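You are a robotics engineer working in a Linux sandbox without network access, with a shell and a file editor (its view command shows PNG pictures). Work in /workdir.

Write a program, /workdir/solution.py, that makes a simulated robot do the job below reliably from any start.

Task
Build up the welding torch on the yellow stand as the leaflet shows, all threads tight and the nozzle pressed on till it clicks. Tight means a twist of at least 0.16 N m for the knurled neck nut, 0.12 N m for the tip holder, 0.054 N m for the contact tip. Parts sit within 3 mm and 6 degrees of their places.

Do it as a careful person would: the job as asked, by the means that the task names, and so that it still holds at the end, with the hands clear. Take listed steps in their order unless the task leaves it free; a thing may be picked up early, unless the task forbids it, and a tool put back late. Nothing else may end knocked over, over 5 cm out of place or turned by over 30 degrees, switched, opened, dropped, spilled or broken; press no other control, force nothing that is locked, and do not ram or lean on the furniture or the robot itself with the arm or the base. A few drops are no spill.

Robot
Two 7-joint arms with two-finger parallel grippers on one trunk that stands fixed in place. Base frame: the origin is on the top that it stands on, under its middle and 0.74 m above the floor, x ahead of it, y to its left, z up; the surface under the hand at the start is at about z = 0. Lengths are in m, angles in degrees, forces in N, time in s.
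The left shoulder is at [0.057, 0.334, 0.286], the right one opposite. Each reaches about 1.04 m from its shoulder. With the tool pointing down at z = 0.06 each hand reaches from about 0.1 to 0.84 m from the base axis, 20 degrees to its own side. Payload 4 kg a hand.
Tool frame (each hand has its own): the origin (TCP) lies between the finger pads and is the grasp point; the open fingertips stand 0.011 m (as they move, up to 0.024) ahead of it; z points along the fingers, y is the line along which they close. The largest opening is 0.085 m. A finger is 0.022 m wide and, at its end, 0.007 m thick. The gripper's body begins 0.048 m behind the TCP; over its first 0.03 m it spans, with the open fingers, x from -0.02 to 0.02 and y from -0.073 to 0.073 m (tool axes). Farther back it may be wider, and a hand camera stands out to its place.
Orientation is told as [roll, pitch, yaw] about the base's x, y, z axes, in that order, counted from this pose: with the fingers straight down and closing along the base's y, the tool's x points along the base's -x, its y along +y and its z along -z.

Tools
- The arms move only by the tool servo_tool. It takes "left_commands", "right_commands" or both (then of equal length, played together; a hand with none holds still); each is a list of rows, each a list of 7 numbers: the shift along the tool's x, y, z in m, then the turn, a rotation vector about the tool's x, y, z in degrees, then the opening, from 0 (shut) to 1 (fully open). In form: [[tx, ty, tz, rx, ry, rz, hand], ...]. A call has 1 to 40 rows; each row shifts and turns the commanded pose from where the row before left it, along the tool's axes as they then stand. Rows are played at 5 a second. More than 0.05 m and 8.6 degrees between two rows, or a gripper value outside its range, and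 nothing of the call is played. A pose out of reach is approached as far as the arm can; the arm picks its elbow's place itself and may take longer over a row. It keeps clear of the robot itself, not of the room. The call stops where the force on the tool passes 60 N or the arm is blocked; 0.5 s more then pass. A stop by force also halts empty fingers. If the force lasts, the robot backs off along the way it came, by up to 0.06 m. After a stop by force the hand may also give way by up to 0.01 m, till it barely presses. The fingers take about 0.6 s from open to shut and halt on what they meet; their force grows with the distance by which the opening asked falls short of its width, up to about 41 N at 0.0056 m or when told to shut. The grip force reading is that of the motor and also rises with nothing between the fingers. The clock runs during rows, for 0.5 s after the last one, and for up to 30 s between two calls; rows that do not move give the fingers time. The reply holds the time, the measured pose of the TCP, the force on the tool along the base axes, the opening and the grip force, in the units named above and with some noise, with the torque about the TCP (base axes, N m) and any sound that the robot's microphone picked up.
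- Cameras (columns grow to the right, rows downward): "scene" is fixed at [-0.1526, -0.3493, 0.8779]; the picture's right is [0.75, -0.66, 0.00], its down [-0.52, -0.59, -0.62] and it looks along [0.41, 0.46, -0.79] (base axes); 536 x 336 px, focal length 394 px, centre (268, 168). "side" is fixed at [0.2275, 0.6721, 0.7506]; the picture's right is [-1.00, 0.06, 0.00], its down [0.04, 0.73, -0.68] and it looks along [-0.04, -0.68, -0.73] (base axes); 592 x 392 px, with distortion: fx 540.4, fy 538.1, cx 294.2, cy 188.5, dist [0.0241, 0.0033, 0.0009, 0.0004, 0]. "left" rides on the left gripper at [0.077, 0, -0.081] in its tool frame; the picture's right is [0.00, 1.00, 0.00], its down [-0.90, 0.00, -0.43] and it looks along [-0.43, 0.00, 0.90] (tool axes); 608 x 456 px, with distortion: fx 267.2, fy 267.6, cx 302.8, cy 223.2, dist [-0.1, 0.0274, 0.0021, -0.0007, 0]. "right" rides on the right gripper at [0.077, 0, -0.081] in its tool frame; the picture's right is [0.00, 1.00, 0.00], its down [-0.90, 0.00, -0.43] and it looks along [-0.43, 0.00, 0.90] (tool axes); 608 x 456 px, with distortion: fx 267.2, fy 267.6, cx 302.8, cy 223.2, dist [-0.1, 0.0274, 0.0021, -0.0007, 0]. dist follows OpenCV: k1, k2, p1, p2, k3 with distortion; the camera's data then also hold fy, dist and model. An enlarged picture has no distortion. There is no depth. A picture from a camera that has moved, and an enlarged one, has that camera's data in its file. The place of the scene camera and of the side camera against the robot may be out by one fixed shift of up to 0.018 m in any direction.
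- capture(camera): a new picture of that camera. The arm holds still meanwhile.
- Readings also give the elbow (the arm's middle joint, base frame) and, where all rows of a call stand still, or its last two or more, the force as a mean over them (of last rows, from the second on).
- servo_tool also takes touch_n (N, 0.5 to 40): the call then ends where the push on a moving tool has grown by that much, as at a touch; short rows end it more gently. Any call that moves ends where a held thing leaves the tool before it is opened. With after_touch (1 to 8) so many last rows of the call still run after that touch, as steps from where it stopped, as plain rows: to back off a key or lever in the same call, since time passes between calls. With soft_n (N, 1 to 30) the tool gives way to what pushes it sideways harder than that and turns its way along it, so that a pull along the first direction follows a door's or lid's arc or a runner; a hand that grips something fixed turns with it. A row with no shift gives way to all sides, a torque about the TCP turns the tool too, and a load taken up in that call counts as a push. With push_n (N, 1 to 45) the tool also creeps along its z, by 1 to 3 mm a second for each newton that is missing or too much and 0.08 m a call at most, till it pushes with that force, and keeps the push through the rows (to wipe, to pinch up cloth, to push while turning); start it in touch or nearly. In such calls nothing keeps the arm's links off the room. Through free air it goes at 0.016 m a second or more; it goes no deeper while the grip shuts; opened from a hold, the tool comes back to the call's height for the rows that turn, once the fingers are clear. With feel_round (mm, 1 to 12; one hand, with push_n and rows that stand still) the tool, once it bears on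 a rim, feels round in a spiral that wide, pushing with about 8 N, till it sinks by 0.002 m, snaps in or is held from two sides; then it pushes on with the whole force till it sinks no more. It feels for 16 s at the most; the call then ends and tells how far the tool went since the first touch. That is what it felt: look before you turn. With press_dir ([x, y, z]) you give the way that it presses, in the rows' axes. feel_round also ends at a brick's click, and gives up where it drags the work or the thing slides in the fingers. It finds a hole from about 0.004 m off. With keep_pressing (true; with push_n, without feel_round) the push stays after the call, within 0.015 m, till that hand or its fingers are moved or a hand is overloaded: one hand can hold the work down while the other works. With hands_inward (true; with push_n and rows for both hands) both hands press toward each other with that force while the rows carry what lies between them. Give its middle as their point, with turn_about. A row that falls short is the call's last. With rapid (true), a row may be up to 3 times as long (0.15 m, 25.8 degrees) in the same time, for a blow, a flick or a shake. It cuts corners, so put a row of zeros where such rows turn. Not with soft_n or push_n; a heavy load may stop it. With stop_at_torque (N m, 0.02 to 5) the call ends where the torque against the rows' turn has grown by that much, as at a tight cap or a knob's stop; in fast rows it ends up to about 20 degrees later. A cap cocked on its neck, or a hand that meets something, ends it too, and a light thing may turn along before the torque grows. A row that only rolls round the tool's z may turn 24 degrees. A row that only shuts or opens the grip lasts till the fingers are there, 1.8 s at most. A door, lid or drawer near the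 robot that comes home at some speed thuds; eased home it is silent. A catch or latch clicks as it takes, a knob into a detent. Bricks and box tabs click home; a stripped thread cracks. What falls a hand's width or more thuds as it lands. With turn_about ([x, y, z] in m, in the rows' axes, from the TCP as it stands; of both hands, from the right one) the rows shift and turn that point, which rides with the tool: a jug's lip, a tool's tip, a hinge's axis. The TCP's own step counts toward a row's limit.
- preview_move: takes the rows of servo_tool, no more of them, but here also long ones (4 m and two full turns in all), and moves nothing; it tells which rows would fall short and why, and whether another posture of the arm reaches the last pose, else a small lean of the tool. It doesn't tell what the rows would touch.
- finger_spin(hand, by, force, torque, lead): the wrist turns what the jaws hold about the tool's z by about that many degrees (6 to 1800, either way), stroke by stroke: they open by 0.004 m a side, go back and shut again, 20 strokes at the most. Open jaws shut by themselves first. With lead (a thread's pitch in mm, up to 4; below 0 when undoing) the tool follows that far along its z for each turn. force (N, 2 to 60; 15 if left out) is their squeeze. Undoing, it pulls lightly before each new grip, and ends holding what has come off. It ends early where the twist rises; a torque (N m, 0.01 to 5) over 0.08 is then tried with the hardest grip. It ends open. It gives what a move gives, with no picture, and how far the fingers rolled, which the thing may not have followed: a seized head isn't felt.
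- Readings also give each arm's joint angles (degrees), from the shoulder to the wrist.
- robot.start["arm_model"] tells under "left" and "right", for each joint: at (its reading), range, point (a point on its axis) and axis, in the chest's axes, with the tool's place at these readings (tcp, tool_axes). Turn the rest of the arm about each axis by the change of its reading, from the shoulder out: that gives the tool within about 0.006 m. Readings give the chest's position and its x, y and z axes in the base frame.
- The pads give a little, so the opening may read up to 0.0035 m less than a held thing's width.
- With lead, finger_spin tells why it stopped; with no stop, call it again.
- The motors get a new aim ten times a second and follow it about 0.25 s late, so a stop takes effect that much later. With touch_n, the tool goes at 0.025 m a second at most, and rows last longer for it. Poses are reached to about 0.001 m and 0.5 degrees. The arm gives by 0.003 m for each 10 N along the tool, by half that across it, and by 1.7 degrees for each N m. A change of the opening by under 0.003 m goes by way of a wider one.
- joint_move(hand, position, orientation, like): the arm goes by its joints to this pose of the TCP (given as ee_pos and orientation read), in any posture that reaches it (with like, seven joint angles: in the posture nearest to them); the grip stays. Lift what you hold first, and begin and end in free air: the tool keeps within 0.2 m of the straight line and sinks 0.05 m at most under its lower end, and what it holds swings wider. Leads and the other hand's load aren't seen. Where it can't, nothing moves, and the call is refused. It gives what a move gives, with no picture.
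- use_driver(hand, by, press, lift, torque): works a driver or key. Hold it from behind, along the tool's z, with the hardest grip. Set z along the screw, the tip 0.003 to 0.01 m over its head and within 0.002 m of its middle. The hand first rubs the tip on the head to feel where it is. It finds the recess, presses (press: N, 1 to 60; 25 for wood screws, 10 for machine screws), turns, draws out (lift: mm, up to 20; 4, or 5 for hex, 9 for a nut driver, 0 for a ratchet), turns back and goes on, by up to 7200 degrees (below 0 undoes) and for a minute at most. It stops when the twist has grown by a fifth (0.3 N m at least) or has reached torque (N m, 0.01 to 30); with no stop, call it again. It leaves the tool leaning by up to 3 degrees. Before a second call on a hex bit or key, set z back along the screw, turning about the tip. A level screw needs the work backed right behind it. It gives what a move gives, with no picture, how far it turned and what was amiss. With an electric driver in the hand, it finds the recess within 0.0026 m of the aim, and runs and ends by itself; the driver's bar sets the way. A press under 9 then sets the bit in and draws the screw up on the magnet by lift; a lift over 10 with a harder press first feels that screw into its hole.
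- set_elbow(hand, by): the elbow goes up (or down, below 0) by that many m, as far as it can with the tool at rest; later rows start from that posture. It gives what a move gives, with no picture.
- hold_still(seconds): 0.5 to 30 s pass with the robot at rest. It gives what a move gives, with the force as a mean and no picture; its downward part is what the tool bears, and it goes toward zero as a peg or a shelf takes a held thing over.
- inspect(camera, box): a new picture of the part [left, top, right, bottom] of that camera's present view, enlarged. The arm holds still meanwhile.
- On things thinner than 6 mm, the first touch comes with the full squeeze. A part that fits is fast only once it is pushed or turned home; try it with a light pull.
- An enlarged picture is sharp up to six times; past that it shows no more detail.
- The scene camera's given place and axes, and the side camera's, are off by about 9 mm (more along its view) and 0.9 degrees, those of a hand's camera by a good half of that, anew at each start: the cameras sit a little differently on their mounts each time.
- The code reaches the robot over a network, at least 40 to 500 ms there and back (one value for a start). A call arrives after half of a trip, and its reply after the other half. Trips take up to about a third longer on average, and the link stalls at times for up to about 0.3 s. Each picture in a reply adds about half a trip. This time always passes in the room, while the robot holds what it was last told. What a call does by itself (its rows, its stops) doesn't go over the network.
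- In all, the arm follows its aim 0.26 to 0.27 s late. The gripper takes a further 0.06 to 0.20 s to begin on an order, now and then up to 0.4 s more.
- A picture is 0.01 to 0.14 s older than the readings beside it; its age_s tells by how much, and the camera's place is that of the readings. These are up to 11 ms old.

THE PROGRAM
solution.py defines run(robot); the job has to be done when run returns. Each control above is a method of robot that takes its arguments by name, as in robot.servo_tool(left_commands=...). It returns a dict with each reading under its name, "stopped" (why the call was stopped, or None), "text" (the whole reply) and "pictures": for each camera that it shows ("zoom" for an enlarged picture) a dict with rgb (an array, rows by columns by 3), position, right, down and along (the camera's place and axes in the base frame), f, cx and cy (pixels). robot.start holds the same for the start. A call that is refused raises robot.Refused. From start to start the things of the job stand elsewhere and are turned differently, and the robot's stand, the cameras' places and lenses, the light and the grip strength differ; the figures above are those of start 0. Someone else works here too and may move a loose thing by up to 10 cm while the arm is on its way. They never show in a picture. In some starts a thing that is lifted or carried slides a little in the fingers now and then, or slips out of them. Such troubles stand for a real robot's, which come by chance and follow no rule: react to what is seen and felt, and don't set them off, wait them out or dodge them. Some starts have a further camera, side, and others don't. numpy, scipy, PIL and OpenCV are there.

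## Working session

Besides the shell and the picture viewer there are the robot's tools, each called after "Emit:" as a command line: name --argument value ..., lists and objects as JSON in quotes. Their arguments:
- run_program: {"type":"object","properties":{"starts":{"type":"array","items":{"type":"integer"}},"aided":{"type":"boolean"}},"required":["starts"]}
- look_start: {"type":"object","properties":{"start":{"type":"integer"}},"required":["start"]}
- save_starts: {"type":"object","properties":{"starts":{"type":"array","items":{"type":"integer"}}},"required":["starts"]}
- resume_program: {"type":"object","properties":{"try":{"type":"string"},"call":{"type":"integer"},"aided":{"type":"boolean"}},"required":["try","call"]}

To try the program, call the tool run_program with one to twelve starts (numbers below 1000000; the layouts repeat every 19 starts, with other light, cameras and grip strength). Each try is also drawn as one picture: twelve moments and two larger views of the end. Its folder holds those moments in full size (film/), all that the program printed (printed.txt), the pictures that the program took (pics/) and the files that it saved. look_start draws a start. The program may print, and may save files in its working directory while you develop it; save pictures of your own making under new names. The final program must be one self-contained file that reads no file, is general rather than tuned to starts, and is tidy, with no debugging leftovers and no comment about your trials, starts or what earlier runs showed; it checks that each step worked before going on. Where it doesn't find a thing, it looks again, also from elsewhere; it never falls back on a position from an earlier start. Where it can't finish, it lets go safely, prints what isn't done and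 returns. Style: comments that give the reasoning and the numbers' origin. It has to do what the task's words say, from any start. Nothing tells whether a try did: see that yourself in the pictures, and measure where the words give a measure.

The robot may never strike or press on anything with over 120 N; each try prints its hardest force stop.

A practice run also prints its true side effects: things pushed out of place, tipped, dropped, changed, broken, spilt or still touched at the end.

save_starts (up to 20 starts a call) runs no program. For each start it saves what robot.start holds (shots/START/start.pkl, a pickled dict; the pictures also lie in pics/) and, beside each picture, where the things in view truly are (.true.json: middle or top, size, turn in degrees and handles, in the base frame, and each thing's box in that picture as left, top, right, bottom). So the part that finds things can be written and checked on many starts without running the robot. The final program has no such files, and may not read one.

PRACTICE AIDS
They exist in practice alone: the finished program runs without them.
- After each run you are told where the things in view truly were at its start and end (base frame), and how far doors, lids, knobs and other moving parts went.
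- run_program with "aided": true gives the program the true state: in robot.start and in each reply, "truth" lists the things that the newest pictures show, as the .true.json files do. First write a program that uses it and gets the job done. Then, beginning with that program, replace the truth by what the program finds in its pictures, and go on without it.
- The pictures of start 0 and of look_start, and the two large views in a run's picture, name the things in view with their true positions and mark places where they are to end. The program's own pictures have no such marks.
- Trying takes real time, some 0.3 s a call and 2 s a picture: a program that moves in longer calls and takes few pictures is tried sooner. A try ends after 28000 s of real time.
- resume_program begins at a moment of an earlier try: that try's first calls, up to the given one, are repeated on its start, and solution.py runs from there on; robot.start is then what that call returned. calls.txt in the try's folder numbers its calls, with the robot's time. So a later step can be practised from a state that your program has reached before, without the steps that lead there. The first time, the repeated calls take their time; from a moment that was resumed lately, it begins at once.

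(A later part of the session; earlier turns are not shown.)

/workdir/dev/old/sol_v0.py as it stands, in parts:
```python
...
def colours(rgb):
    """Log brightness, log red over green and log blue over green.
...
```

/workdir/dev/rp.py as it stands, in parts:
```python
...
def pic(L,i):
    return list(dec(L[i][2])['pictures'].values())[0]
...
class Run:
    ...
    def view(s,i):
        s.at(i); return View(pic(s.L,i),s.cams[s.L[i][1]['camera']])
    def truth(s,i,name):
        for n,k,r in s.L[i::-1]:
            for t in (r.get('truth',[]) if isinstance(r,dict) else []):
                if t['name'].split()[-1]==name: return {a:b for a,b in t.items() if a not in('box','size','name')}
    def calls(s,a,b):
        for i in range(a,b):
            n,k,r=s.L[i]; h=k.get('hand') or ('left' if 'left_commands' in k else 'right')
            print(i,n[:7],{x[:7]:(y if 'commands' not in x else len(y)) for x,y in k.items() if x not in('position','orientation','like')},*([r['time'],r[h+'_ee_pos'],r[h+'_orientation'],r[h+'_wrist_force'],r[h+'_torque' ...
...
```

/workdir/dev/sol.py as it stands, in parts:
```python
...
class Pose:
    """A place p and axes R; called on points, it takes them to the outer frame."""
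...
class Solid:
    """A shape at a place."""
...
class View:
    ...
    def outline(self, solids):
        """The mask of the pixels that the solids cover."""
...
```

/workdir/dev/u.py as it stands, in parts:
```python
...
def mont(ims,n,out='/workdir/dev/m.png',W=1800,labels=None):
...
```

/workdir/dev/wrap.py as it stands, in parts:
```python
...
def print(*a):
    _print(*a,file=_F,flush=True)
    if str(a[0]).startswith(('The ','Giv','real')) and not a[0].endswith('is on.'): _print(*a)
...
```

```bash
cd /workdir/runs; cat 020_start8/log.txt | cut -c1-190; echo; cat 020_start3/log.txt | cut -c1-170 | uniq | tail -n +16 | head -50; echo;  cat 020_start2/log.txt | cut -c1-170 | sed -n '/PLAN insulator/,/STROKES left/p' | grep -v "torque grew" | head -100
```

```text
 #9 t18 reco leaflet ri OK s0.96 sh0.68 c0.84 alt0.00 [0.5725 0.1729 0.1354] tilt0.6 err [-6.5 -5.1  2.4] T0 1.3s
 #10 t18 reco stand ri OK s0.74 sh1.00 c0.63 alt0.00 [ 0.5327 -0.1092  0.0408] tilt2.6  0.9s
Giving up: the left hand fell short of its aim. Not done: torch neck, knurled neck nut, insulator, tip holder, gas diffuser, contact tip, gas nozzle
real 39 cpu 4 sim 39.7 calls 18

 #51 t101 reco diffuser ri OK s0.78 sh1.00 c0.28 alt0.52 [0.0492 0.1766 0.007 ] tilt0.0 err [ 0.2 -1.4  0. ] T0 0.3s
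 #52 t101 reco tip si OK s0.81 sh1.00 c0.83 alt0.74 [ 0.2549 -0.5453  0.016 ] tilt0.0 err [-0.1 -3.3  0. ] T0 0.4s
PLAN torch neck right lean -10 [ 0.2982 -0.4698  0.106 ] q [-40.  20. 130.  14.  37.  46.]
 #55 t119 reco block ri OK s0.73 sh1.00 c0.79 alt0.00 [ 0.2868 -0.4337  0.012 ] tilt0.0 err [-0.2 -0.7 -0. ] T0 0.1s
 #56 t119 reco tip ri OK s0.58 sh1.00 c0.38 alt0.21 [ 0.2546 -0.5432  0.016 ] tilt0.0 err [-0.4 -1.2  0. ] T0 0.2s
 #57 t119 reco neck ri OK s0.78 sh0.98 c0.25 alt0.29 [ 0.2984 -0.4611  0.065 ] tilt0.0 err [-0.6 -0.1 -0. ] T0 0.4s
 #63 t140 meas neck ri OK s0.57 sh0.94 c0.13 alt0.00 [ 0.1913 -0.1358  0.1638] tilt5.8 err [2.3 5.2 8.8] T0 0.4s
   #65 t145 servo r [0.1885, -0.141, 0.2183] F [-0.2, 0.8, 0.2] T [-0.03, 0.01, -0.01] w 0.0107 row 6: TOUCH
 #69 t148 meas neck ri+si OK s0.51 sh0.93 c0.27 alt0.00 [ 0.1933 -0.1396  0.1698] tilt18.0 err [ 7.3  2.4 -0.2] T6 0.6s
 #76 t162 meas neck ri NO s0.39 sh0.92 c0.28 alt0.00 [ 0.1899 -0.1398  0.138 ] tilt1.9 err [ 46.9  92.2 124. ] T100 0.4s
 #80 t172 meas neck si NO s0.22 sh0.88 c0.31 alt0.00 [ 0.1909 -0.1397  0.1358] tilt1.2 err [ 47.9  92.3 121.8] T100 0.3s
The torch neck: it did not stay in its place.
 #82 t172 meas neck si+ri NO s0.21 sh0.80 c0.31 alt0.00 [ 0.1906 -0.1391  0.1341] tilt1.4 err [ 47.6  92.9 120.1] T100 0.6s
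 #84 t172 meas neck si+ri NO s0.18 sh0.79 c0.29 alt0.00 [ 0.1895 -0.1405  0.135 ] tilt0.2 err [ 46.5  91.5 121. ] T100 0.6s
 #90 t181 reco block ri OK s0.86 sh1.00 c0.86 alt0.00 [ 0.2879 -0.4341  0.012 ] tilt0.0 err [ 0.9 -1.1 -0. ] T0 0.3s
 #91 t181 reco neck ri NO s0.07 sh1.00 c0.00 alt0.00 [ 0.2959 -0.453   0.079 ] tilt0.0 err [ 152.9 -221.    65. ] T100 0.5s
 #92 t181 reco neck si NO s0.24 sh1.00 c0.00 alt0.00 [ 0.2926 -0.4524  0.079 ] tilt0.0 err [ 149.6 -220.4   65. ] T100 0.6s
 #93 t181 reco neck le NO s0.13 sh0.46 c0.00 alt0.00 [-0.0985  0.0801  0.055 ] tilt0.0 err [-241.5  312.1   41. ] T100 1.7s
 #94 t181 reco neck ri NO s0.13 sh0.52 c0.00 alt0.00 [-0.0979 -0.0795  0.055 ] tilt0.0 err [-240.9  152.5   41. ] T100 1.6s
 #95 t181 reco neck ri NO s0.03 sh0.44 c0.00 alt0.00 [-0.0511 -0.6526  0.055 ] tilt0.0 err [-194.1 -420.6   41. ] T100 1.5s
 #96 t181 reco neck ri NO s0.26 sh0.45 c0.00 alt0.00 [0.7491 0.2695 0.055 ] tilt0.0 err [606.1 501.5  41. ] T100 1.5s
 #97 t181 reco neck ri OK s0.61 sh0.87 c0.27 alt0.25 [ 0.1434 -0.2325  0.0097] tilt92.0 err [ 0.4 -0.5 -4.3] T100 1.6s
PLAN torch neck NONE
 #100 t219 reco nut le OK s0.72 sh1.00 c0.66 alt0.39 [ 0.0656 -0.1731  0.0095] tilt0.0 err [-0.4 -0.1 -0.5] T0 0.2s
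 #101 t219 reco neck le OK s0.59 sh0.94 c0.26 alt0.00 [ 0.1427 -0.232   0.0097] tilt92.0 err [-0.3 -0.  -4.3] T100 0.5s
PLAN torch neck NONE
The torch neck: no hand can get at it.
PLAN torch neck NONE
 #104 t263 reco nut le OK s0.71 sh1.00 c0.65 alt0.39 [ 0.0657 -0.173   0.0095] tilt0.0 err [-0.3  0.  -0.5] T0 0.2s
 #105 t263 reco neck le NO s0.55 sh0.93 c0.23 alt0.00 [ 0.1411 -0.2314  0.0097] tilt92.0 err [-1.9  0.6 -4.3] T100 0.5s
 #107 t263 reco neck le NO s0.11 sh0.90 c0.00 alt0.00 [-0.0995 -0.177   0.055 ] tilt0.0 err [-242.5   55.    41. ] T100 2.0s
 #108 t263 reco neck le OK s0.72 sh0.93 c0.23 alt0.47 [ 0.1428 -0.2318  0.0097] tilt92.0 err [-0.2  0.2 -4.3] T100 1.9s
PLAN torch neck NONE
The torch neck: no hand can get at it.
PLAN torch neck NONE
 #111 t310 reco nut le OK s0.71 sh1.00 c0.66 alt0.35 [ 0.0656 -0.1728  0.0095] tilt0.0 err [-0.4  0.2 -0.5] T0 0.3s
 #112 t310 reco neck le OK s0.59 sh0.93 c0.26 alt0.00 [ 0.1426 -0.232   0.0097] tilt92.0 err [-0.4  0.  -4.3] T100 0.6s
PLAN torch neck NONE
The torch neck: no hand can get at it.
PLAN torch neck NONE
 #115 t353 reco nut le OK s0.70 sh1.00 c0.65 alt0.34 [ 0.0655 -0.1729  0.0095] tilt0.0 err [-0.5  0.1 -0.5] T0 0.2s
 #116 t353 reco neck le OK s0.56 sh0.93 c0.26 alt0.00 [ 0.1427 -0.232   0.0097] tilt92.0 err [-0.3  0.  -4.3] T100 0.5s
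PLAN torch neck NONE
The torch neck: no hand can get at it.
PLAN torch neck NONE
 #119 t396 reco nut le OK s0.71 sh1.00 c0.65 alt0.34 [ 0.0657 -0.1731  0.0095] tilt0.0 err [-0.3 -0.1 -0.5] T0 0.3s
 #120 t396 reco neck le OK s0.58 sh0.93 c0.26 alt0.00 [ 0.1428 -0.2322  0.0097] tilt92.0 err [-0.2 -0.2 -4.3] T100 0.5s
PLAN torch neck NONE
The torch neck: no hand can get at it.
Giving up: the torch neck will not go on. Not done: torch neck, knurled neck nut, insulator, tip holder, gas diffuser, contact tip, gas nozzle

PLAN insulator left lean 0 [ 0.2814 -0.1369  0.0303] q [-65.  47.  91.   0.  42.   7.]
 #138 t336 reco nozzle le OK s0.71 sh1.00 c0.86 alt0.36 [ 0.2872 -0.0724  0.0335] tilt0.0 err [ 0.2  1.6 -0.5] T0 0.2s
 #139 t336 reco insulator le OK s0.71 sh1.00 c0.87 alt0.43 [ 0.282  -0.1368  0.007 ] tilt0.0 err [-0.   0.2  0. ] T0 0.2s
The insulator: the fingers closed to 0 mm, which is not its width.
PLAN insulator left lean 0 [ 0.282  -0.1368  0.0303] q [-65.  47.  91.   0.  42.  39.]
 #146 t353 reco nozzle le OK s0.60 sh1.00 c0.86 alt0.37 [ 0.2872 -0.0723  0.0335] tilt0.0 err [ 0.2  1.7 -0.5] T0 0.2s
 #147 t353 reco insulator le NO s0.04 sh1.00 c0.00 alt0.00 [ 0.2722 -0.1437  0.007 ] tilt0.0 err [-60.8  26.3   0. ] T0 0.2s
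 #149 t358 reco nozzle le OK s0.89 sh0.52 c0.51 alt0.41 [ 0.2874 -0.0736  0.0335] tilt0.0 err [ 0.4  0.4 -0.5] T0 0.2s
 #150 t358 reco insulator le NO s0.02 sh1.00 c0.00 alt0.00 [ 0.2854 -0.1343  0.007 ] tilt0.0 err [-47.6  35.7   0. ] T0 0.2s
 #152 t358 reco insulator le NO s0.51 sh1.00 c0.77 alt0.45 [ 0.3344 -0.1708  0.007 ] tilt0.0 err [ 1.4 -0.8  0. ] T0 0.5s
 #157 t374 reco nozzle ri OK s0.80 sh1.00 c0.41 alt0.38 [ 0.2869 -0.0735  0.0335] tilt0.0 err [-0.1  0.5 -0.5] T0 0.2s
 #158 t374 reco insulator ri NO s0.02 sh1.00 c0.00 alt0.00 [ 0.2854 -0.1465  0.007 ] tilt0.0 err [-47.6  23.5   0. ] T0 0.2s
 #160 t374 reco insulator ri OK s0.70 sh1.00 c0.82 alt0.35 [ 0.3331 -0.1704  0.007 ] tilt0.0 err [ 0.1 -0.4  0. ] T0 0.5s
PLAN insulator left lean 0 [ 0.3331 -0.1704  0.0303] q [-61.  52.  79.   0.  49. -29.]
 #164 t391 reco nozzle le OK s0.71 sh0.74 c0.88 alt0.38 [ 0.2862 -0.0719  0.0335] tilt0.0 err [-0.8  2.1 -0.5] T0 0.2s
 #165 t391 reco insulator le OK s0.74 sh1.00 c0.87 alt0.38 [ 0.3331 -0.1704  0.007 ] tilt0.0 err [ 0.1 -0.4  0. ] T0 0.2s
 #172 t406 meas insulator le+sc OK s0.66 sh0.88 c0.82 alt0.00 [ 0.4395 -0.1103  0.2296] tilt1.1 err [-0.5 -0.3 -0.4] T1 0.3s
   #176 t415 servo l [0.4408, -0.109, 0.2166] F [-0.3, -0.1, -0.3] T [0.01, 0.01, 0.01] w 0.0207 row 12: TOUCH
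   #178 t420 servo l [0.4404, -0.1088, 0.2037] F [0.0, -1.0, 0.9] T [0.01, 0.01, 0.02] w 0.0207 row 12: TOUCH
 #182 t424 meas insulator le+sc OK s0.63 sh0.98 c0.77 alt0.00 [ 0.4401 -0.1091  0.1785] tilt1.0 err [ 0.1 -0.1 -0.5] T0 0.2s
The insulator is on.
PLAN tip holder left lean 0 [0.6124 0.0459 0.0315] q [-27.  58.  65.   0.  57. -36.]
 #184 t430 reco holder le OK s0.71 sh1.00 c0.83 alt0.27 [0.6117 0.0459 0.014 ] tilt0.0 err [-0.3 -0.1  0. ] T0 0.3s
   #189 t444 servo l [0.4397, -0.1101, 0.2794] F [0.3, 0.0, -1.4] T [0.0, 0.03, -0.01] w 0.0 heard: thud row 17: the held thing left the tool
The tip holder: it slipped out of the fingers.
 #193 t448 meas holder le+sc NO s0.16 sh1.00 c0.21 alt0.00 [ 0.4402 -0.11    0.2014] tilt0.6 err [-250.8  -55.   193.4] T97 0.1s
 #198 t456 meas holder le+sc NO s0.12 sh1.00 c0.17 alt0.00 [ 0.4403 -0.1094  0.2029] tilt0.2 err [-250.7  -54.4  194.9] T97 0.2s
 #203 t462 reco block ri OK s0.81 sh1.00 c0.87 alt0.00 [ 0.6596 -0.1085  0.012 ] tilt0.0 err [ 0.6 -0.5  0. ] T0 0.3s
 #204 t462 reco holder ri OK s0.74 sh0.96 c0.87 alt0.47 [ 0.6905 -0.0552  0.008 ] tilt90.0 err [-0.5 -0.2 -0. ] T97 0.5s
PLAN tip holder left lean -80 [ 0.6852 -0.0491  0.027 ] q [-30.  67.  44.  -4.  59.  21.]
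 #207 t479 reco block le OK s0.84 sh0.91 c0.96 alt0.00 [ 0.6588 -0.1084  0.012 ] tilt0.0 err [-0.2 -0.4  0. ] T0 0.1s
 #208 t479 reco holder le NO s0.55 sh1.00 c0.93 alt0.42 [ 0.6904 -0.055   0.008 ] tilt90.0 err [-0.6 -0.  -0. ] T97 0.3s
 #210 t483 reco block le OK s0.83 sh0.99 c0.98 alt0.00 [ 0.6585 -0.1075  0.012 ] tilt0.0 err [-0.5  0.5  0. ] T0 0.1s
 #211 t483 reco holder le NO s0.51 sh1.00 c0.90 alt0.38 [ 0.6903 -0.0542  0.008 ] tilt90.0 err [-0.7  0.8 -0. ] T97 0.3s
 #213 t483 reco holder le NO s0.54 sh1.00 c0.90 alt0.44 [ 0.6903 -0.054   0.008 ] tilt90.0 err [-0.7  1.  -0. ] T97 0.5s
 #214 t483 reco holder le NO s0.05 sh1.00 c0.00 alt0.00 [ 0.7116 -0.3773  0.014 ] tilt0.0 err [  20.6 -322.3    6. ] T97 0.5s
 #219 t503 reco block ri OK s0.81 sh1.00 c0.91 alt0.00 [ 0.6592 -0.1082  0.012 ] tilt0.0 err [ 0.2 -0.2  0. ] T0 0.1s
 #220 t503 reco holder ri NO s0.53 sh1.00 c0.93 alt0.37 [ 0.6905 -0.0549  0.008 ] tilt90.0 err [-0.5  0.1 -0. ] T97 0.3s
 #222 t503 reco holder ri OK s0.55 sh1.00 c0.92 alt0.36 [ 0.6905 -0.0549  0.008 ] tilt90.0 err [-0.5  0.1 -0. ] T97 0.6s
PLAN tip holder right lean -80 [ 0.6856 -0.0485  0.027 ] q [ 29.  67.  46. -11.  66.  86.]
 #224 t514 reco block ri OK s0.76 sh0.99 c0.97 alt0.00 [ 0.6591 -0.1081  0.012 ] tilt0.0 err [ 0.1 -0.1  0. ] T0 0.1s
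 #225 t514 reco holder ri NO s0.54 sh1.00 c0.92 alt0.41 [ 0.6906 -0.0546  0.008 ] tilt90.0 err [-0.4  0.4 -0. ] T97 0.3s
The tip holder: it slipped out of the fingers.
 #233 t530 meas holder le+sc NO s0.13 sh1.00 c0.18 alt0.00 [ 0.44   -0.1097  0.2031] tilt1.1 err [-265.   -93.7  195.1] T97 0.2s
 #238 t543 meas holder le+sc NO s0.13 sh1.00 c0.17 alt0.00 [ 0.44   -0.11    0.2029] tilt1.7 err [-265.   -94.   194.9] T97 0.1s
 #243 t548 reco block ri OK s0.84 sh1.00 c0.87 alt0.00 [ 0.6599 -0.1076  0.012 ] tilt0.0 err [0.9 0.4 0. ] T0 0.3s
 #244 t548 reco holder le OK s0.69 sh1.00 c0.85 alt0.44 [ 0.7053 -0.015   0.008 ] tilt90.0 err [ 0.3  1.  -0. ] T97 0.6s
PLAN tip holder left lean -70 [ 0.7002 -0.0107  0.0277] q [-26.  60.  65.  -8.  36.  20.]
 #247 t566 reco block le OK s0.75 sh1.00 c0.91 alt0.00 [ 0.6593 -0.1085  0.012 ] tilt0.0 err [ 0.3 -0.5  0. ] T0 0.1s
 #248 t566 reco holder le NO s0.52 sh1.00 c0.91 alt0.40 [ 0.7046 -0.0153  0.008 ] tilt90.0 err [-0.4  0.7 -0. ] T97 0.3s
 #250 t570 reco block le OK s0.82 sh0.89 c0.90 alt0.00 [ 0.6592 -0.1084  0.012 ] tilt0.0 err [ 0.2 -0.4  0. ] T0 0.1s
 #251 t570 reco holder le NO s0.50 sh1.00 c0.90 alt0.37 [ 0.7048 -0.0153  0.008 ] tilt90.0 err [-0.2  0.7 -0. ] T97 0.3s
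 #253 t570 reco holder le NO s0.52 sh1.00 c0.90 alt0.35 [ 0.7047 -0.0153  0.008 ] tilt90.0 err [-0.3  0.7 -0. ] T97 0.5s
 #254 t570 reco holder le NO s0.15 sh0.69 c0.00 alt0.00 [0.7206 0.2816 0.014 ] tilt0.0 err [ 15.6 297.6   6. ] T97 0.6s
 #259 t591 reco block ri OK s0.85 sh0.95 c0.85 alt0.00 [ 0.659  -0.1084  0.012 ] tilt0.0 err [-0.  -0.4  0. ] T0 0.1s
 #260 t591 reco holder ri NO s0.50 sh1.00 c0.91 alt0.33 [ 0.7045 -0.0154  0.008 ] tilt90.0 err [-0.5  0.6 -0. ] T97 0.3s
 #262 t591 reco holder ri NO s0.52 sh1.00 c0.91 alt0.35 [ 0.7046 -0.0154  0.008 ] tilt90.0 err [-0.4  0.6 -0. ] T97 0.6s
 #263 t591 reco holder ri NO s0.00 sh0.00 c0.00 alt0.00 [0.6685 0.2861 0.014 ] tilt0.0 err [-36.5 302.1   6. ] T97 0.6s
 #269 t601 reco block ri OK s0.82 sh1.00 c0.86 alt0.00 [ 0.6603 -0.1071  0.012 ] tilt0.0 err [1.3 0.9 0. ] T0 0.3s
 #270 t601 reco holder le OK s0.68 sh1.00 c0.84 alt0.48 [ 0.7058 -0.0154  0.008 ] tilt90.0 err [ 0.8  0.6 -0. ] T97 0.6s
PLAN tip holder left lean -70 [ 0.7007 -0.011   0.0277] q [-26.  60.  65.  -8.  36.  20.]
 #273 t619 reco block le OK s0.85 sh1.00 c0.91 alt0.00 [ 0.6592 -0.1084  0.012 ] tilt0.0 err [ 0.2 -0.4  0. ] T0 0.1s
 #274 t619 reco holder le NO s0.48 sh1.00 c0.90 alt0.39 [ 0.7044 -0.0152  0.008 ] tilt90.0 err [-0.6  0.8 -0. ] T97 0.3s
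   #279 t635 servo l [0.5149, -0.0622, 0.1805] F [-0.3, -0.7, 0.7] T [0.09, -0.04, -0.02] w 0.0 row 18: the held thing left the tool
The tip holder: it slipped out of the fingers.
 #283 t639 meas holder le+sc NO s0.12 sh1.00 c0.16 alt0.00 [ 0.4404 -0.1104  0.2011] tilt0.7 err [-322.6  -84.4  193.1] T97 0.2s
 #288 t646 meas holder le+sc NO s0.12 sh1.00 c0.16 alt0.00 [ 0.4395 -0.1094  0.2049] tilt0.6 err [-323.5  -83.4  196.9] T97 0.2s
 #293 t652 reco block ri OK s0.83 sh1.00 c0.86 alt0.00 [ 0.6593 -0.1076  0.012 ] tilt0.0 err [0.3 0.4 0. ] T0 0.3s
 #294 t652 reco holder le OK s0.65 sh1.00 c0.84 alt0.33 [ 0.7627 -0.0248  0.008 ] tilt90.0 err [-0.3  1.2 -0. ] T97 0.6s
PLAN tip holder right lean -70 [ 0.756  -0.024   0.0277] q [ 28.  67.  48. -15.  49.  44.]
 #296 t666 reco block ri OK s0.70 sh0.53 c0.23 alt0.00 [ 0.6584 -0.1092  0.012 ] tilt0.0 err [-0.6 -1.2  0. ] T0 0.1s
 #297 t666 reco holder ri NO s0.53 sh1.00 c0.89 alt0.38 [ 0.762  -0.0259  0.008 ] tilt90.0 err [-1.   0.1 -0. ] T97 0.3s
 #299 t671 reco block ri OK s0.84 sh1.00 c0.85 alt0.00 [ 0.6588 -0.1086  0.012 ] tilt0.0 err [-0.2 -0.6  0. ] T0 0.1s
 #300 t671 reco holder ri NO s0.51 sh1.00 c0.89 alt0.31 [ 0.7625 -0.0257  0.008 ] tilt90.0 err [-0.5  0.3 -0. ] T97 0.3s
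 #302 t671 reco holder ri NO s0.50 sh1.00 c0.89 alt0.36 [ 0.7627 -0.0257  0.008 ] tilt90.0 err [-0.3  0.3 -0. ] T97 0.6s
 #303 t671 reco holder ri NO s0.16 sh0.54 c0.00 alt0.00 [ 1.0777 -0.2047  0.014 ] tilt0.0 err [ 314.7 -178.7    6. ] T97 0.6s
 #304 t671 reco holder ri NO s0.07 sh0.94 c0.00 alt0.00 [0.7219 0.2745 0.014 ] tilt0.0 err [-41.1 300.5   6. ] T97 0.6s
 #308 t692 reco block le OK s0.85 sh0.70 c0.56 alt0.00 [ 0.6589 -0.1082  0.012 ] tilt0.0 err [-0.1 -0.2  0. ] T0 0.1s
 #309 t692 reco holder le OK s0.60 sh1.00 c0.68 alt0.43 [ 0.7622 -0.0255  0.008 ] tilt90.0 err [-0.8  0.5 -0. ] T97 0.3s
PLAN tip holder right lean -70 [ 0.7555 -0.025   0.0277] q [ 28.  66.  50. -14.  48.  40.]
 #314 t715 reco block ri NO s0.48 sh0.39 c0.30 alt0.00 [ 0.6461 -0.1099  0.012 ] tilt0.0 err [-12.9  -1.9   0. ] T0 0.1s
 #316 t715 reco block ri OK s0.83 sh0.47 c0.27 alt0.00 [ 0.6585 -0.1078  0.012 ] tilt0.0 err [-0.5  0.2  0. ] T0 0.3s
 #317 t715 reco holder ri NO s0.51 sh1.00 c0.90 alt0.38 [ 0.7622 -0.0252  0.008 ] tilt90.0 err [-0.8  0.8 -0. ] T97 0.3s
 #324 t734 meas holder ri+le OK s0.62 sh0.90 c0.58 alt0.00 [ 0.4401 -0.1092  0.2361] tilt6.0 err [ 0.1 -1.2  0.1] T7 0.3s
   #328 t743 servo r [0.4454, -0.131, 0.2097] F [-0.7, 0.2, 0.5] T [0.01, 0.03, -0.01] w 0.0166 row 7: TOUCH
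 #332 t747 meas holder ri+le OK s0.78 sh1.00 c0.85 alt0.00 [ 0.4407 -0.1104  0.2045] tilt0.1 err [ 0.7 -0.4 -0.5] T0 0.2s
STROKES right lean 0 z 0.2190 arc 240
   #333 t750 set_e r [0.4449, -0.131, 0.2409] F [0.0, -0.5, -0.7] T [0.0, 0.02, -0.02] w 0.0271 right hand out of reach, approached as far as the arm can: row 1
 #395 t1011 meas holder ri+le OK s0.74 sh1.00 c0.73 alt0.00 [ 0.4404 -0.1098  0.2003] tilt0.2 err [0.4 0.2 0.3] T0 0.2s
The tip holder is on.
PLAN gas diffuser left lean 0 [ 0.2238 -0.0421  0.0264] q [-66.  39. 114.   0.  27.  -7.]
 #400 t1031 reco nozzle le OK s0.72 sh1.00 c0.80 alt0.33 [ 0.2878 -0.0747  0.0335] tilt0.0 err [ 0.8 -0.7 -0.5] T0 0.2s
 #401 t1031 reco diffuser le OK s0.78 sh1.00 c0.39 alt0.27 [ 0.2238 -0.041   0.007 ] tilt0.0 err [-0.2 -0.   0. ] T0 0.2s
 #407 t1046 meas diffuser le OK s0.81 sh1.00 c0.21 alt0.00 [ 0.4401 -0.1109  0.2498] tilt1.3 err [0.1 0.1 0.8] T0 0.2s
   #411 t1056 servo l [0.4404, -0.1105, 0.2243] F [-0.3, -0.2, 0.7] T [0.01, 0.01, 0.0] w 0.0189 row 17: TOUCH
 #415 t1060 meas diffuser le+sc OK s0.64 sh0.96 c0.51 alt0.00 [ 0.4402 -0.1103  0.2049] tilt0.9 err [ 0.2 -0.3 -0.1] T0 0.2s
The gas diffuser is on.
PLAN contact tip right lean -20 [ 0.4463 -0.16    0.0465] q [  9.  38. 115.  40.  32.  59.]
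 #420 t1078 reco tip ri OK s0.59 sh1.00 c0.76 alt0.44 [ 0.4447 -0.1445  0.0256] tilt0.0 err [-0.3  0.5 -0.4] T0 0.2s
 #427 t1092 meas tip ri+le OK s0.52 sh0.97 c0.38 alt0.00 [ 0.4391 -0.1086  0.2591] tilt3.5 err [0.1 1.4 1.1] T0 0.2s
```

```bash
cd /workdir/dev; export OMP_NUM_THREADS=1 OPENBLAS_NUM_THREADS=1; cat > a.py <<'E'
from rp import *
R=Run('020_start3'); R.calls(57,75)
for i in (63,69): print(R.truth(i,'neck'))
mont([pic(R.L,i)['rgb'] for i in (57,63,68,69,101,108)],3)
R=Run('020_start8'); R.calls(10,18); print([ (x[2].get('left_joint angles'),x[2].get('left_elbow')) for x in R.L[10:18] if isinstance(x[2],dict) and x[0]=='servo_tool']); 
for x in R.L[12:15]: print([l for l in x[2]['text'].split('\n') if not l.startswith(('left_','right_','chest'))])
R=Run('020_start0'); print([R.truth(i,'neck') for i in (60,68,88,150,158)]); R.calls(69,73)
R=Run('020_start2'); R.calls(225,232)
E
cat u.py | head -40; python a.py
```

```text
import pickle,numpy as np,cv2,json,glob
from PIL import Image
np.set_printoptions(precision=4,suppress=True,linewidth=170)
def mont(ims,n,out='/workdir/dev/m.png',W=1800,labels=None):
    w=max(i.shape[1] for i in ims);h=max(i.shape[0] for i in ims)
    M=np.zeros((h*((len(ims)+n-1)//n),w*n,3),np.uint8)
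    for k,i in enumerate(ims):
        i=np.ascontiguousarray(i).copy()
        if i.ndim==2: i=np.dstack([i]*3)
        if labels: cv2.putText(i,str(labels[k]),(3,int(14*max(1,w*n/W))),0,0.5*max(1,w*n/W),(255,255,0),1,cv2.LINE_AA)
        M[k//n*h:k//n*h+i.shape[0],k%n*w:k%n*w+i.shape[1]]=i
    if M.shape[1]>W: M=cv2.resize(M,None,fx=W/M.shape[1],fy=W/M.shape[1],interpolation=cv2.INTER_AREA)
    Image.fromarray(M).save(out)
def loadpic(f):
    d=json.load(open(f[:-4]+'.json')); d={k:(np.array(v) if isinstance(v,list) else v) for k,v in d.items()}
    d['rgb']=np.array(Image.open(f).convert('RGB')); return d
def overlay(view,edges,k=1,col=(0,255,255)):
    im=cv2.resize(view.rgb,None,fx=k,fy=k,interpolation=cv2.INTER_CUBIC) if k!=1 else view.rgb.copy()
    for e in (edges if isinstance(edges,list) else [edges]):
        for u,v in (e.at+0.5)*k-0.5:
            if 0<=u<im.shape[1]-1 and 0<=v<im.shape[0]-1: im[int(round(v)),int(round(u))]=col
    return im
57 inspect {'camera': 'right', 'box': [189, 72, 421, 246]}
58 servo_t {'right_c': 30, 'touch_n': 4} 126.9 [0.2979, -0.4684, 0.1098] [-0.2, -10.1, 82.7] [-0.2, -0.1, -0.3] [0.0, -0.03, 0.02] 0.0276 None 
59 servo_t {'right_c': 4, 'touch_n': 4} 128.3 [0.2971, -0.469, 0.1056] [0.2, -9.8, 82.1] [-0.1, 0.3, 0.3] [-0.01, 0.0, -0.01] 0.0276 None 
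60 servo_t {'right_c': 2} 129.5 [0.2971, -0.4691, 0.1056] [0.3, -9.8, 82.1] [-0.8, 0.2, 0.5] [0.01, 0.04, 0.03] 0.0168 None 
61 servo_t {'right_c': 9} 131.9 [0.2971, -0.4698, 0.2409] [0.2, -9.8, 82.2] [0.3, 0.4, -1.3] [-0.03, -0.03, -0.04] 0.0107 None 
62 servo_t {'right_c': 37} 139.9 [0.1933, -0.1326, 0.2207] [0.0, -9.6, -120.3] [-0.7, -0.3, -0.6] [-0.02, -0.03, 0.01] 0.0107 None 
63 inspect {'camera': 'right', 'box': [74, 84, 534, 429]}
64 servo_t {'right_c': 11} 143.2 [0.1889, -0.1405, 0.2373] [0.3, -3.7, -159.9] [0.2, 0.0, -0.8] [0.0, -0.02, 0.0] 0.0107 None 
65 servo_t {'right_c': 6, 'touch_n': 3} 145.1 [0.1885, -0.141, 0.2183] [0.3, -3.8, -160.4] [-0.2, 0.8, 0.2] [-0.03, 0.01, -0.01] 0.0107 stopped in row 6 (right hand): 
66 servo_t {'right_c': 8} 147.2 [0.1887, -0.1409, 0.2378] [0.3, -3.8, -160.4] [0.2, 0.9, -0.8] [-0.04, 0.01, -0.01] 0.0107 None 
67 servo_t {'right_c': 2} 148.2 [0.1878, -0.1413, 0.2361] [0.3, -3.8, -160.4] [-0.1, 0.3, -1.0] [0.0, 0.0, -0.02] 0.0107 None 
68 inspect {'camera': 'right', 'box': [95, 75, 513, 388]}
69 inspect {'camera': 'side', 'box': [178, 124, 290, 198]}
70 servo_t {'right_c': 12} 152.0 [0.196, -0.1259, 0.2453] [-0.1, -21.6, -113.2] [-0.2, -0.4, -2.2] [0.03, -0.01, 0.02] 0.0107 None 
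71 servo_t {'right_c': 6, 'touch_n': 3} 153.8 [0.1962, -0.1269, 0.2243] [-0.2, -21.7, -113.7] [-0.7, 0.4, -0.5] [0.0, 0.02, 0.01] 0.0107 None 
72 servo_t {'right_c': 4} 155.2 [0.1965, -0.1264, 0.2224] [0.2, -22.0, -113.4] [-0.4, 0.8, -1.0] [0.07, -0.02, -0.01] 0.0107 None 
73 servo_t {'right_c': 16, 'touch_n': 2.5} 158.9 [0.196, -0.1268, 0.2019] [-0.2, -21.7, -113.8] [-0.2, -0.1, -1.7] [-0.02, 0.02, -0.01] 0.0107 None 
74 servo_t {'right_c': 2} 160.1 [0.196, -0.1268, 0.2019] [-0.2, -21.7, -113.8] [0.1, 0.2, -0.2] [0.01, -0.02, 0.0] 0.0273 None 
{'centre': [0.189, -0.141, 0.155], 'yaw': 87.0, 'tilt': 0, 'foot_top_z': [0.1, 0.21]}
{'centre': [0.186, -0.142, 0.17], 'yaw': 47.0, 'tilt': 6, 'foot_top_z': [0.114, 0.226]}
10 inspect {'camera': 'right', 'box': [78, 31, 388, 263]}
11 inspect {'camera': 'left', 'box': [399, 69, 558, 188]}
12 inspect {'camera': 'right', 'box': [147, 80, 305, 198]}
13 joint_m {'hand': 'right'} 25.8 [0.2277, -0.6209, 0.4901] [-0.3, 20.0, 119.7] [0.1, -0.2, -0.7] [-0.01, -0.01, 0.01] 0.085 None 
14 servo_t {'left_co': 21} 30.6 [0.5299, -0.0101, 0.1998] [-0.2, -19.4, -90.1] [0.1, 0.3, 0.0] [0.0, -0.01, -0.03] 0.0852 None 
15 servo_t {'left_co': 8} 32.9 [0.5318, -0.0097, 0.2965] [-0.1, -19.4, -90.1] [0.5, -1.2, -0.7] [0.01, 0.01, 0.01] 0.0852 None 
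16 servo_t {'left_co': 10} 35.6 [0.4981, 0.1297, 0.4047] [16.8, -3.0, -135.7] [0.1, -0.4, -0.7] [0.02, 0.01, 0.01] 0.0852 None 
17 joint_m {'hand': 'left'} 39.7 [0.3929, 0.2833, 0.4904] [0.1, 20.2, 172.1] [-0.2, -0.1, -0.4] [0.01, 0.01, 0.03] 0.0852 None 
[([26.8, 35.5, 0.3, 80.3, -21.1, 57.3, -106.0], [0.2809, 0.2224, 0.6262]), ([27.5, 31.4, 1.8, 69.0, -19.4, 71.9, -111.0], [0.2556, 0.2335, 0.6456]), ([15.7, 12.8, -2.8, 76.5, -9.8, 77.3, -62.1], [0.1539, 0.3085, 0.6971])]
['3.58 times; it has an f, cx and cy of its own']
['time: 25.8']
['time: 30.6', "left joints allow a turn about the tool's z of: [340.0, -80.0]"]
[{'centre': [0.256, -0.318, 0.065], 'yaw': -115.0, 'tilt': 0, 'foot_top_z': [0.01, 0.12]}, {'centre': [0.189, -0.04, 0.18], 'yaw': -90.0, 'tilt': 0, 'foot_top_z': [0.125, 0.235]}, {'centre': [0.19, -0.039, 0.179], 'yaw': -95.0, 'tilt': 1, 'foot_top_z': [0.124, 0.234]}, {'centre': [0.189, -0.041, 0.178], 'yaw': 39.0, 'tilt': 0, 'foot_top_z': [0.123, 0.233]}, {'centre': [0.19, -0.04, 0.138], 'yaw': 90.0, 'tilt': 0, 'foot_top_z': [0.083, 0.193]}]
69 servo_t {'left_co': 2} 169.4 [0.191, -0.0355, 0.2212] [0.0, 19.7, 85.3] [0.5, -0.5, -1.4] [0.01, 0.0, 0.02] 0.0168 None 
70 servo_t {'left_co': 5, 'touch_n': 3} 171.3 [0.1906, -0.0355, 0.201] [0.0, 19.7, 85.3] [-0.4, 0.2, -1.0] [0.04, -0.01, 0.02] 0.0168 None 
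71 servo_t {'left_co': 4} 172.9 [0.191, -0.0352, 0.1986] [0.3, 20.1, 85.4] [0.1, -0.1, -1.7] [-0.02, -0.02, -0.02] 0.0168 None 
72 servo_t {'left_co': 16, 'touch_n': 2.5} 175.1 [0.1907, -0.0347, 0.1925] [0.2, 20.2, 85.4] [0.4, -0.9, 0.4] [-0.03, -0.04, 0.01] 0.0168 stopped in row 7 (left hand):  
225 inspect {'camera': 'right', 'box': [227, 175, 369, 281]}
226 servo_t {'right_c': 14, 'touch_n': 4} 520.1 [0.6858, -0.0487, 0.0297] [-0.1, 9.9, 127.6] [1.1, -0.2, -0.6] [-0.05, 0.03, -0.02] 0.0272 None 
227 servo_t {'right_c': 3, 'touch_n': 4} 521.6 [0.6847, -0.0481, 0.0267] [0.4, 10.0, 127.2] [0.0, 0.1, 1.1] [-0.01, 0.01, 0.04] 0.0272 None 
228 servo_t {'right_c': 2} 523.1 [0.6848, -0.048, 0.0271] [0.3, 10.0, 127.2] [0.2, -0.1, 0.2] [-0.06, -0.01, 0.02] 0.0185 None 
229 servo_t {'right_c': 8} 525.6 [0.6855, -0.0487, 0.081] [0.3, 10.0, 127.2] [0.2, -0.5, -0.3] [0.01, -0.03, 0.01] 0.0 None 
230 servo_t {'right_c': 2} 527.3 [0.6855, -0.0487, 0.0807] [0.3, 10.0, 127.2] [0.3, -0.4, -0.8] [0.0, 0.02, -0.04] 0.0268 None 
231 servo_t {'right_c': 9} 530.0 [0.685, -0.0483, 0.2212] [0.3, 10.0, 127.2] [-0.2, 0.7, -0.2] [0.0, 0.0, 0.02] 0.0268 None 
```

View /workdir/dev/m.png

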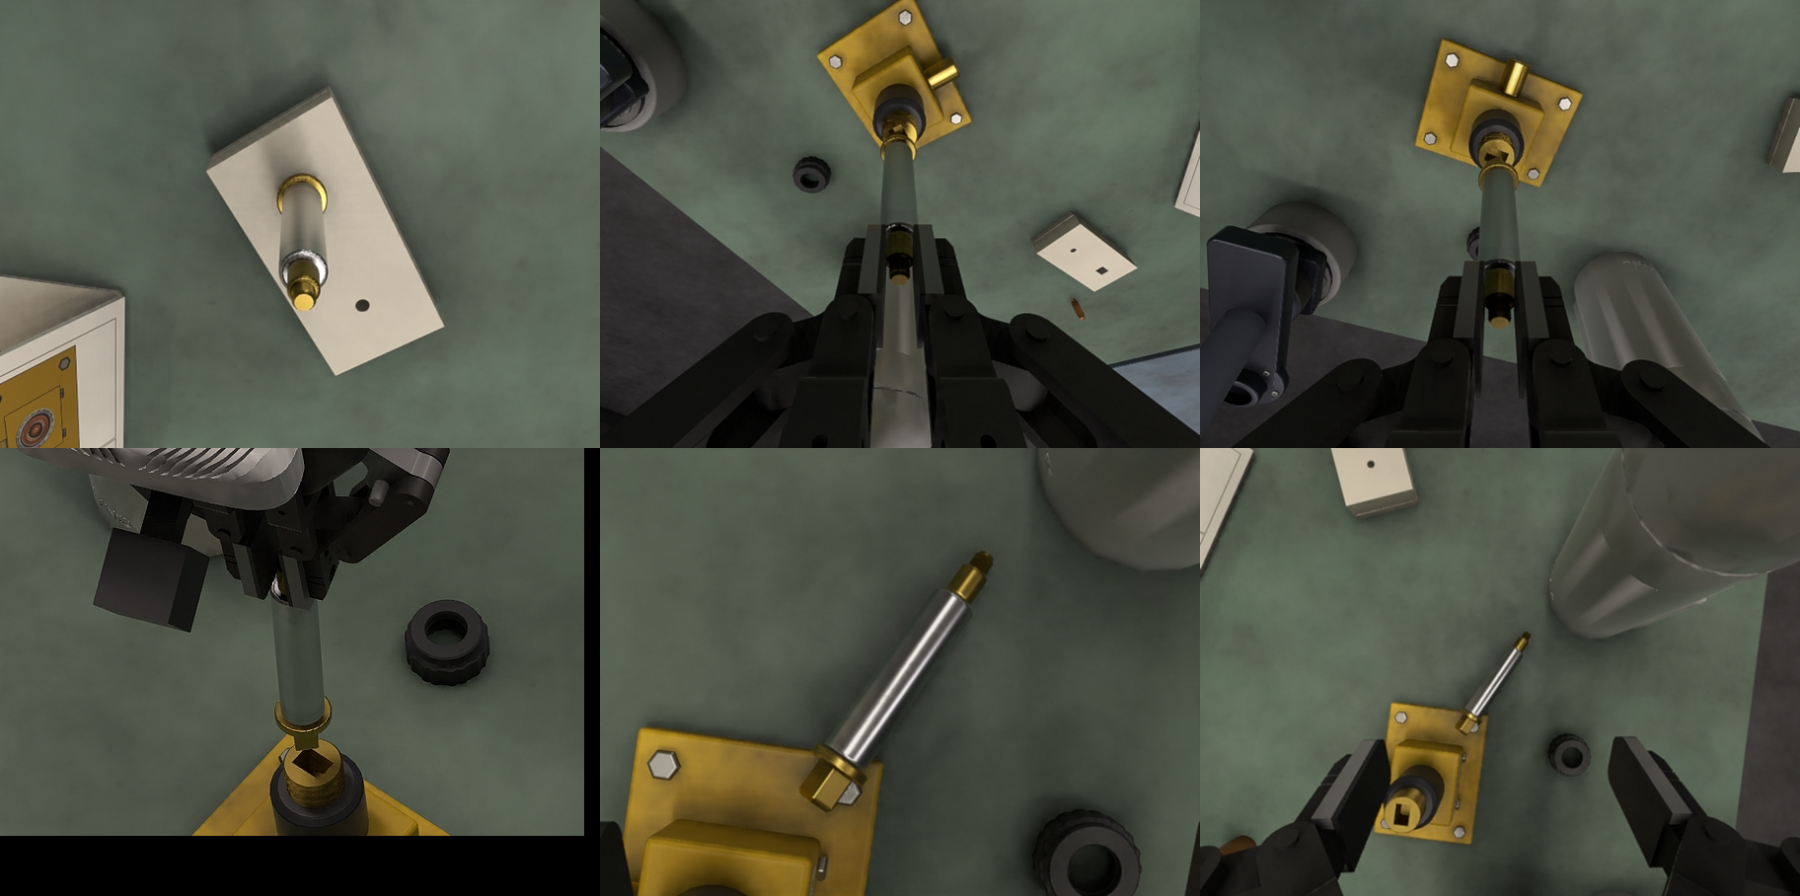

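```bash
cd /workdir/dev; export OMP_NUM_THREADS=1 OPENBLAS_NUM_THREADS=1; grep -h "reco tip\|reco nozzle" ../runs/020_start0/log.txt; grep -h "reco tip" ../runs/020_start2/log.txt; cat > a.py <<'E'
from rp import *
ims=[]
for run,ii in (('020_start5',(441,442,591,649,648)),('020_start0',(374,375,383))):
    R=Run(run)
    for i in ii:
        if R.L[i][0]!='inspect': continue
        v=R.view(i); t=R.truth(i,'diffuser'); P=Pose([*t['centre'][:2],t['foot_top_z'][0]])
        m=v.outline([Solid(R.parts['diffuser'].shape,P)]); m=cv2.erode(np.uint8(m),np.ones((9,9)))>0
        print(run,i,v.camera.name,np.percentile(v.colours[m],[25,50,75,90],axis=0).T.round(2).tolist()); ims.append(v.rgb)
R=Run('020_start2'); ims+=[R.view(i).rgb for i in (208,274,420)]
R=Run('020_start0'); print(R.truth(390,'tip')); ims+=[R.view(i).rgb for i in range(384,394) if R.L[i][0]=='inspect'][-2:]
mont(ims,4)
E
python a.py
```

```text
 #46 t116 reco nozzle le OK s0.92 sh1.00 c0.74 alt0.37 [0.2059 0.2871 0.0335] tilt0.0 err [-0.1  1.1 -0.5] T0 0.9s
 #51 t116 reco tip ri NO s0.19 sh0.36 c0.00 alt0.00 [-0.1077 -0.6634  0.016 ] tilt0.0 err [-298.7 -587.4  -10. ] T0 0.4s
 #56 t116 reco tip ri NO s0.17 sh0.36 c0.00 alt0.00 [-0.1077 -0.6635  0.016 ] tilt0.0 err [-298.7 -587.5  -10. ] T0 0.4s
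 #57 t116 reco tip le OK s0.72 sh0.44 c0.26 alt0.00 [ 0.1902 -0.0762  0.0256] tilt0.0 err [-0.8 -0.2 -0.4] T0 4.3s
 #162 t362 reco tip ri OK s0.74 sh0.26 c0.38 alt0.42 [ 0.1891 -0.0759  0.0256] tilt0.0 err [-1.9  0.1 -0.4] T0 0.2s
 #247 t636 reco tip le NO s0.53 sh1.00 c0.65 alt0.44 [ 0.1914 -0.0744  0.0256] tilt0.0 err [ 0.4  1.6 -0.4] T0 0.2s
 #249 t636 reco tip le NO s0.14 sh0.59 c0.00 alt0.00 [0.144  0.0448 0.005 ] tilt90.0 err [-47.  120.8 -21. ] T0 0.5s
 #361 t1031 reco nozzle ri OK s0.67 sh1.00 c0.74 alt0.28 [0.2056 0.287  0.0335] tilt0.0 err [-0.4  1.  -0.5] T0 0.2s
 #364 t1037 reco nozzle ri OK s0.73 sh1.00 c0.57 alt0.34 [0.2058 0.2868 0.0335] tilt0.0 err [-0.2  0.8 -0.5] T0 0.2s
 #367 t1042 reco nozzle ri OK s0.64 sh1.00 c0.71 alt0.36 [0.2051 0.2869 0.0335] tilt0.0 err [-0.9  0.9 -0.5] T0 0.2s
 #385 t1105 reco tip ri OK s0.62 sh0.57 c0.24 alt0.46 [ 0.1914 -0.0761  0.0256] tilt0.0 err [ 0.4 -0.1 -0.4] T0 0.2s
 #388 t1170 reco tip ri OK s0.59 sh0.58 c0.25 alt0.23 [ 0.1914 -0.0764  0.0256] tilt0.0 err [ 0.4 -0.4 -0.4] T0 0.2s
 #394 t1198 reco tip le OK s0.60 sh1.00 c0.61 alt0.37 [ 0.1911 -0.0759  0.0256] tilt0.0 err [ 0.1  0.1 -0.4] T0 0.2s
 #49 t102 reco tip le NO s0.22 sh0.82 c0.00 alt0.00 [0.6317 0.3135 0.016 ] tilt0.0 err [186.7 458.5 -10. ] T0 0.5s
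 #50 t102 reco tip le NO s0.00 sh0.00 c0.00 alt0.00 [0.416  0.3354 0.016 ] tilt0.0 err [-29.  480.4 -10. ] T0 0.5s
 #51 t102 reco tip le NO s0.00 sh0.00 c0.00 alt0.00 [0.5314 0.3132 0.016 ] tilt0.0 err [ 86.4 458.2 -10. ] T0 0.5s
 #52 t102 reco tip le NO s0.15 sh0.67 c0.00 alt0.00 [-0.1889  0.0802  0.016 ] tilt0.0 err [-633.9  225.2  -10. ] T0 0.4s
 #53 t102 reco tip le NO s0.00 sh0.00 c0.00 alt0.00 [0.3514 0.3467 0.016 ] tilt0.0 err [-93.6 491.7 -10. ] T0 0.5s
 #54 t102 reco tip ri NO s0.28 sh0.19 c0.00 alt0.00 [-0.2224 -0.0772  0.016 ] tilt0.0 err [-667.4   67.8  -10. ] T0 0.4s
 #55 t102 reco tip sc NO s0.26 sh0.87 c0.00 alt0.00 [0.7024 0.2848 0.016 ] tilt0.0 err [257.4 429.8 -10. ] T0 0.4s
 #60 t102 reco tip le NO s0.00 sh0.00 c0.00 alt0.00 [0.6068 0.2989 0.016 ] tilt0.0 err [161.8 443.9 -10. ] T0 0.4s
 #61 t102 reco tip le NO s0.00 sh0.00 c0.00 alt0.00 [0.3717 0.344  0.016 ] tilt0.0 err [-73.3 489.  -10. ] T0 0.4s
 #62 t102 reco tip le NO s0.17 sh0.71 c0.00 alt0.00 [-0.1889  0.081   0.016 ] tilt0.0 err [-633.9  226.   -10. ] T0 0.4s
 #63 t102 reco tip le NO s0.00 sh0.00 c0.00 alt0.00 [0.4456 0.3328 0.016 ] tilt0.0 err [  0.6 477.8 -10. ] T0 0.4s
 #64 t102 reco tip ri NO s0.27 sh0.19 c0.00 alt0.00 [-0.2225 -0.0772  0.016 ] tilt0.0 err [-667.5   67.8  -10. ] T0 0.3s
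 #65 t102 reco tip sc NO s0.25 sh0.87 c0.00 alt0.00 [0.7025 0.2847 0.016 ] tilt0.0 err [257.5 429.7 -10. ] T0 0.3s
 #66 t102 reco tip le NO s0.50 sh0.33 c0.14 alt0.11 [ 0.4399 -0.1809  0.005 ] tilt90.0 err [ -5.1 -35.9 -21. ] T0 3.5s
 #67 t102 reco tip ri OK s0.65 sh1.00 c0.78 alt0.00 [ 0.4449 -0.1448  0.0256] tilt0.0 err [-0.1  0.2 -0.4] T0 4.3s
 #420 t1078 reco tip ri OK s0.59 sh1.00 c0.76 alt0.44 [ 0.4447 -0.1445  0.0256] tilt0.0 err [-0.3  0.5 -0.4] T0 0.2s
020_start5 442 left [[4.02, 4.29, 4.72, 4.83], [0.09, 0.14, 0.18, 0.21], [0.08, 0.11, 0.12, 0.15]]
020_start5 591 left [[4.04, 4.26, 4.72, 4.82], [0.08, 0.12, 0.16, 0.23], [0.07, 0.08, 0.09, 0.1]]
020_start5 649 right [[3.58, 4.01, 4.3, 4.73], [0.06, 0.08, 0.1, 0.13], [0.09, 0.1, 0.14, 0.17]]
020_start5 648 left [[4.05, 4.36, 4.76, 4.86], [0.08, 0.14, 0.19, 0.26], [0.06, 0.07, 0.09, 0.09]]
020_start0 374 right [[4.03, 4.25, 4.65, 4.74], [0.08, 0.12, 0.15, 0.19], [0.07, 0.09, 0.11, 0.11]]
020_start0 375 scene [[3.9, 4.23, 4.57, 4.75], [0.04, 0.06, 0.08, 0.14], [0.03, 0.1, 0.11, 0.13]]
020_start0 383 scene [[4.15, 4.73, 4.84, 5.13], [0.05, 0.07, 0.39, 0.52], [0.11, 0.13, 0.82, 0.94]]
{'centre': [0.191, -0.076, 0.026], 'yaw': 65.0, 'tilt': 0, 'foot_top_z': [0.01, 0.042]}
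```

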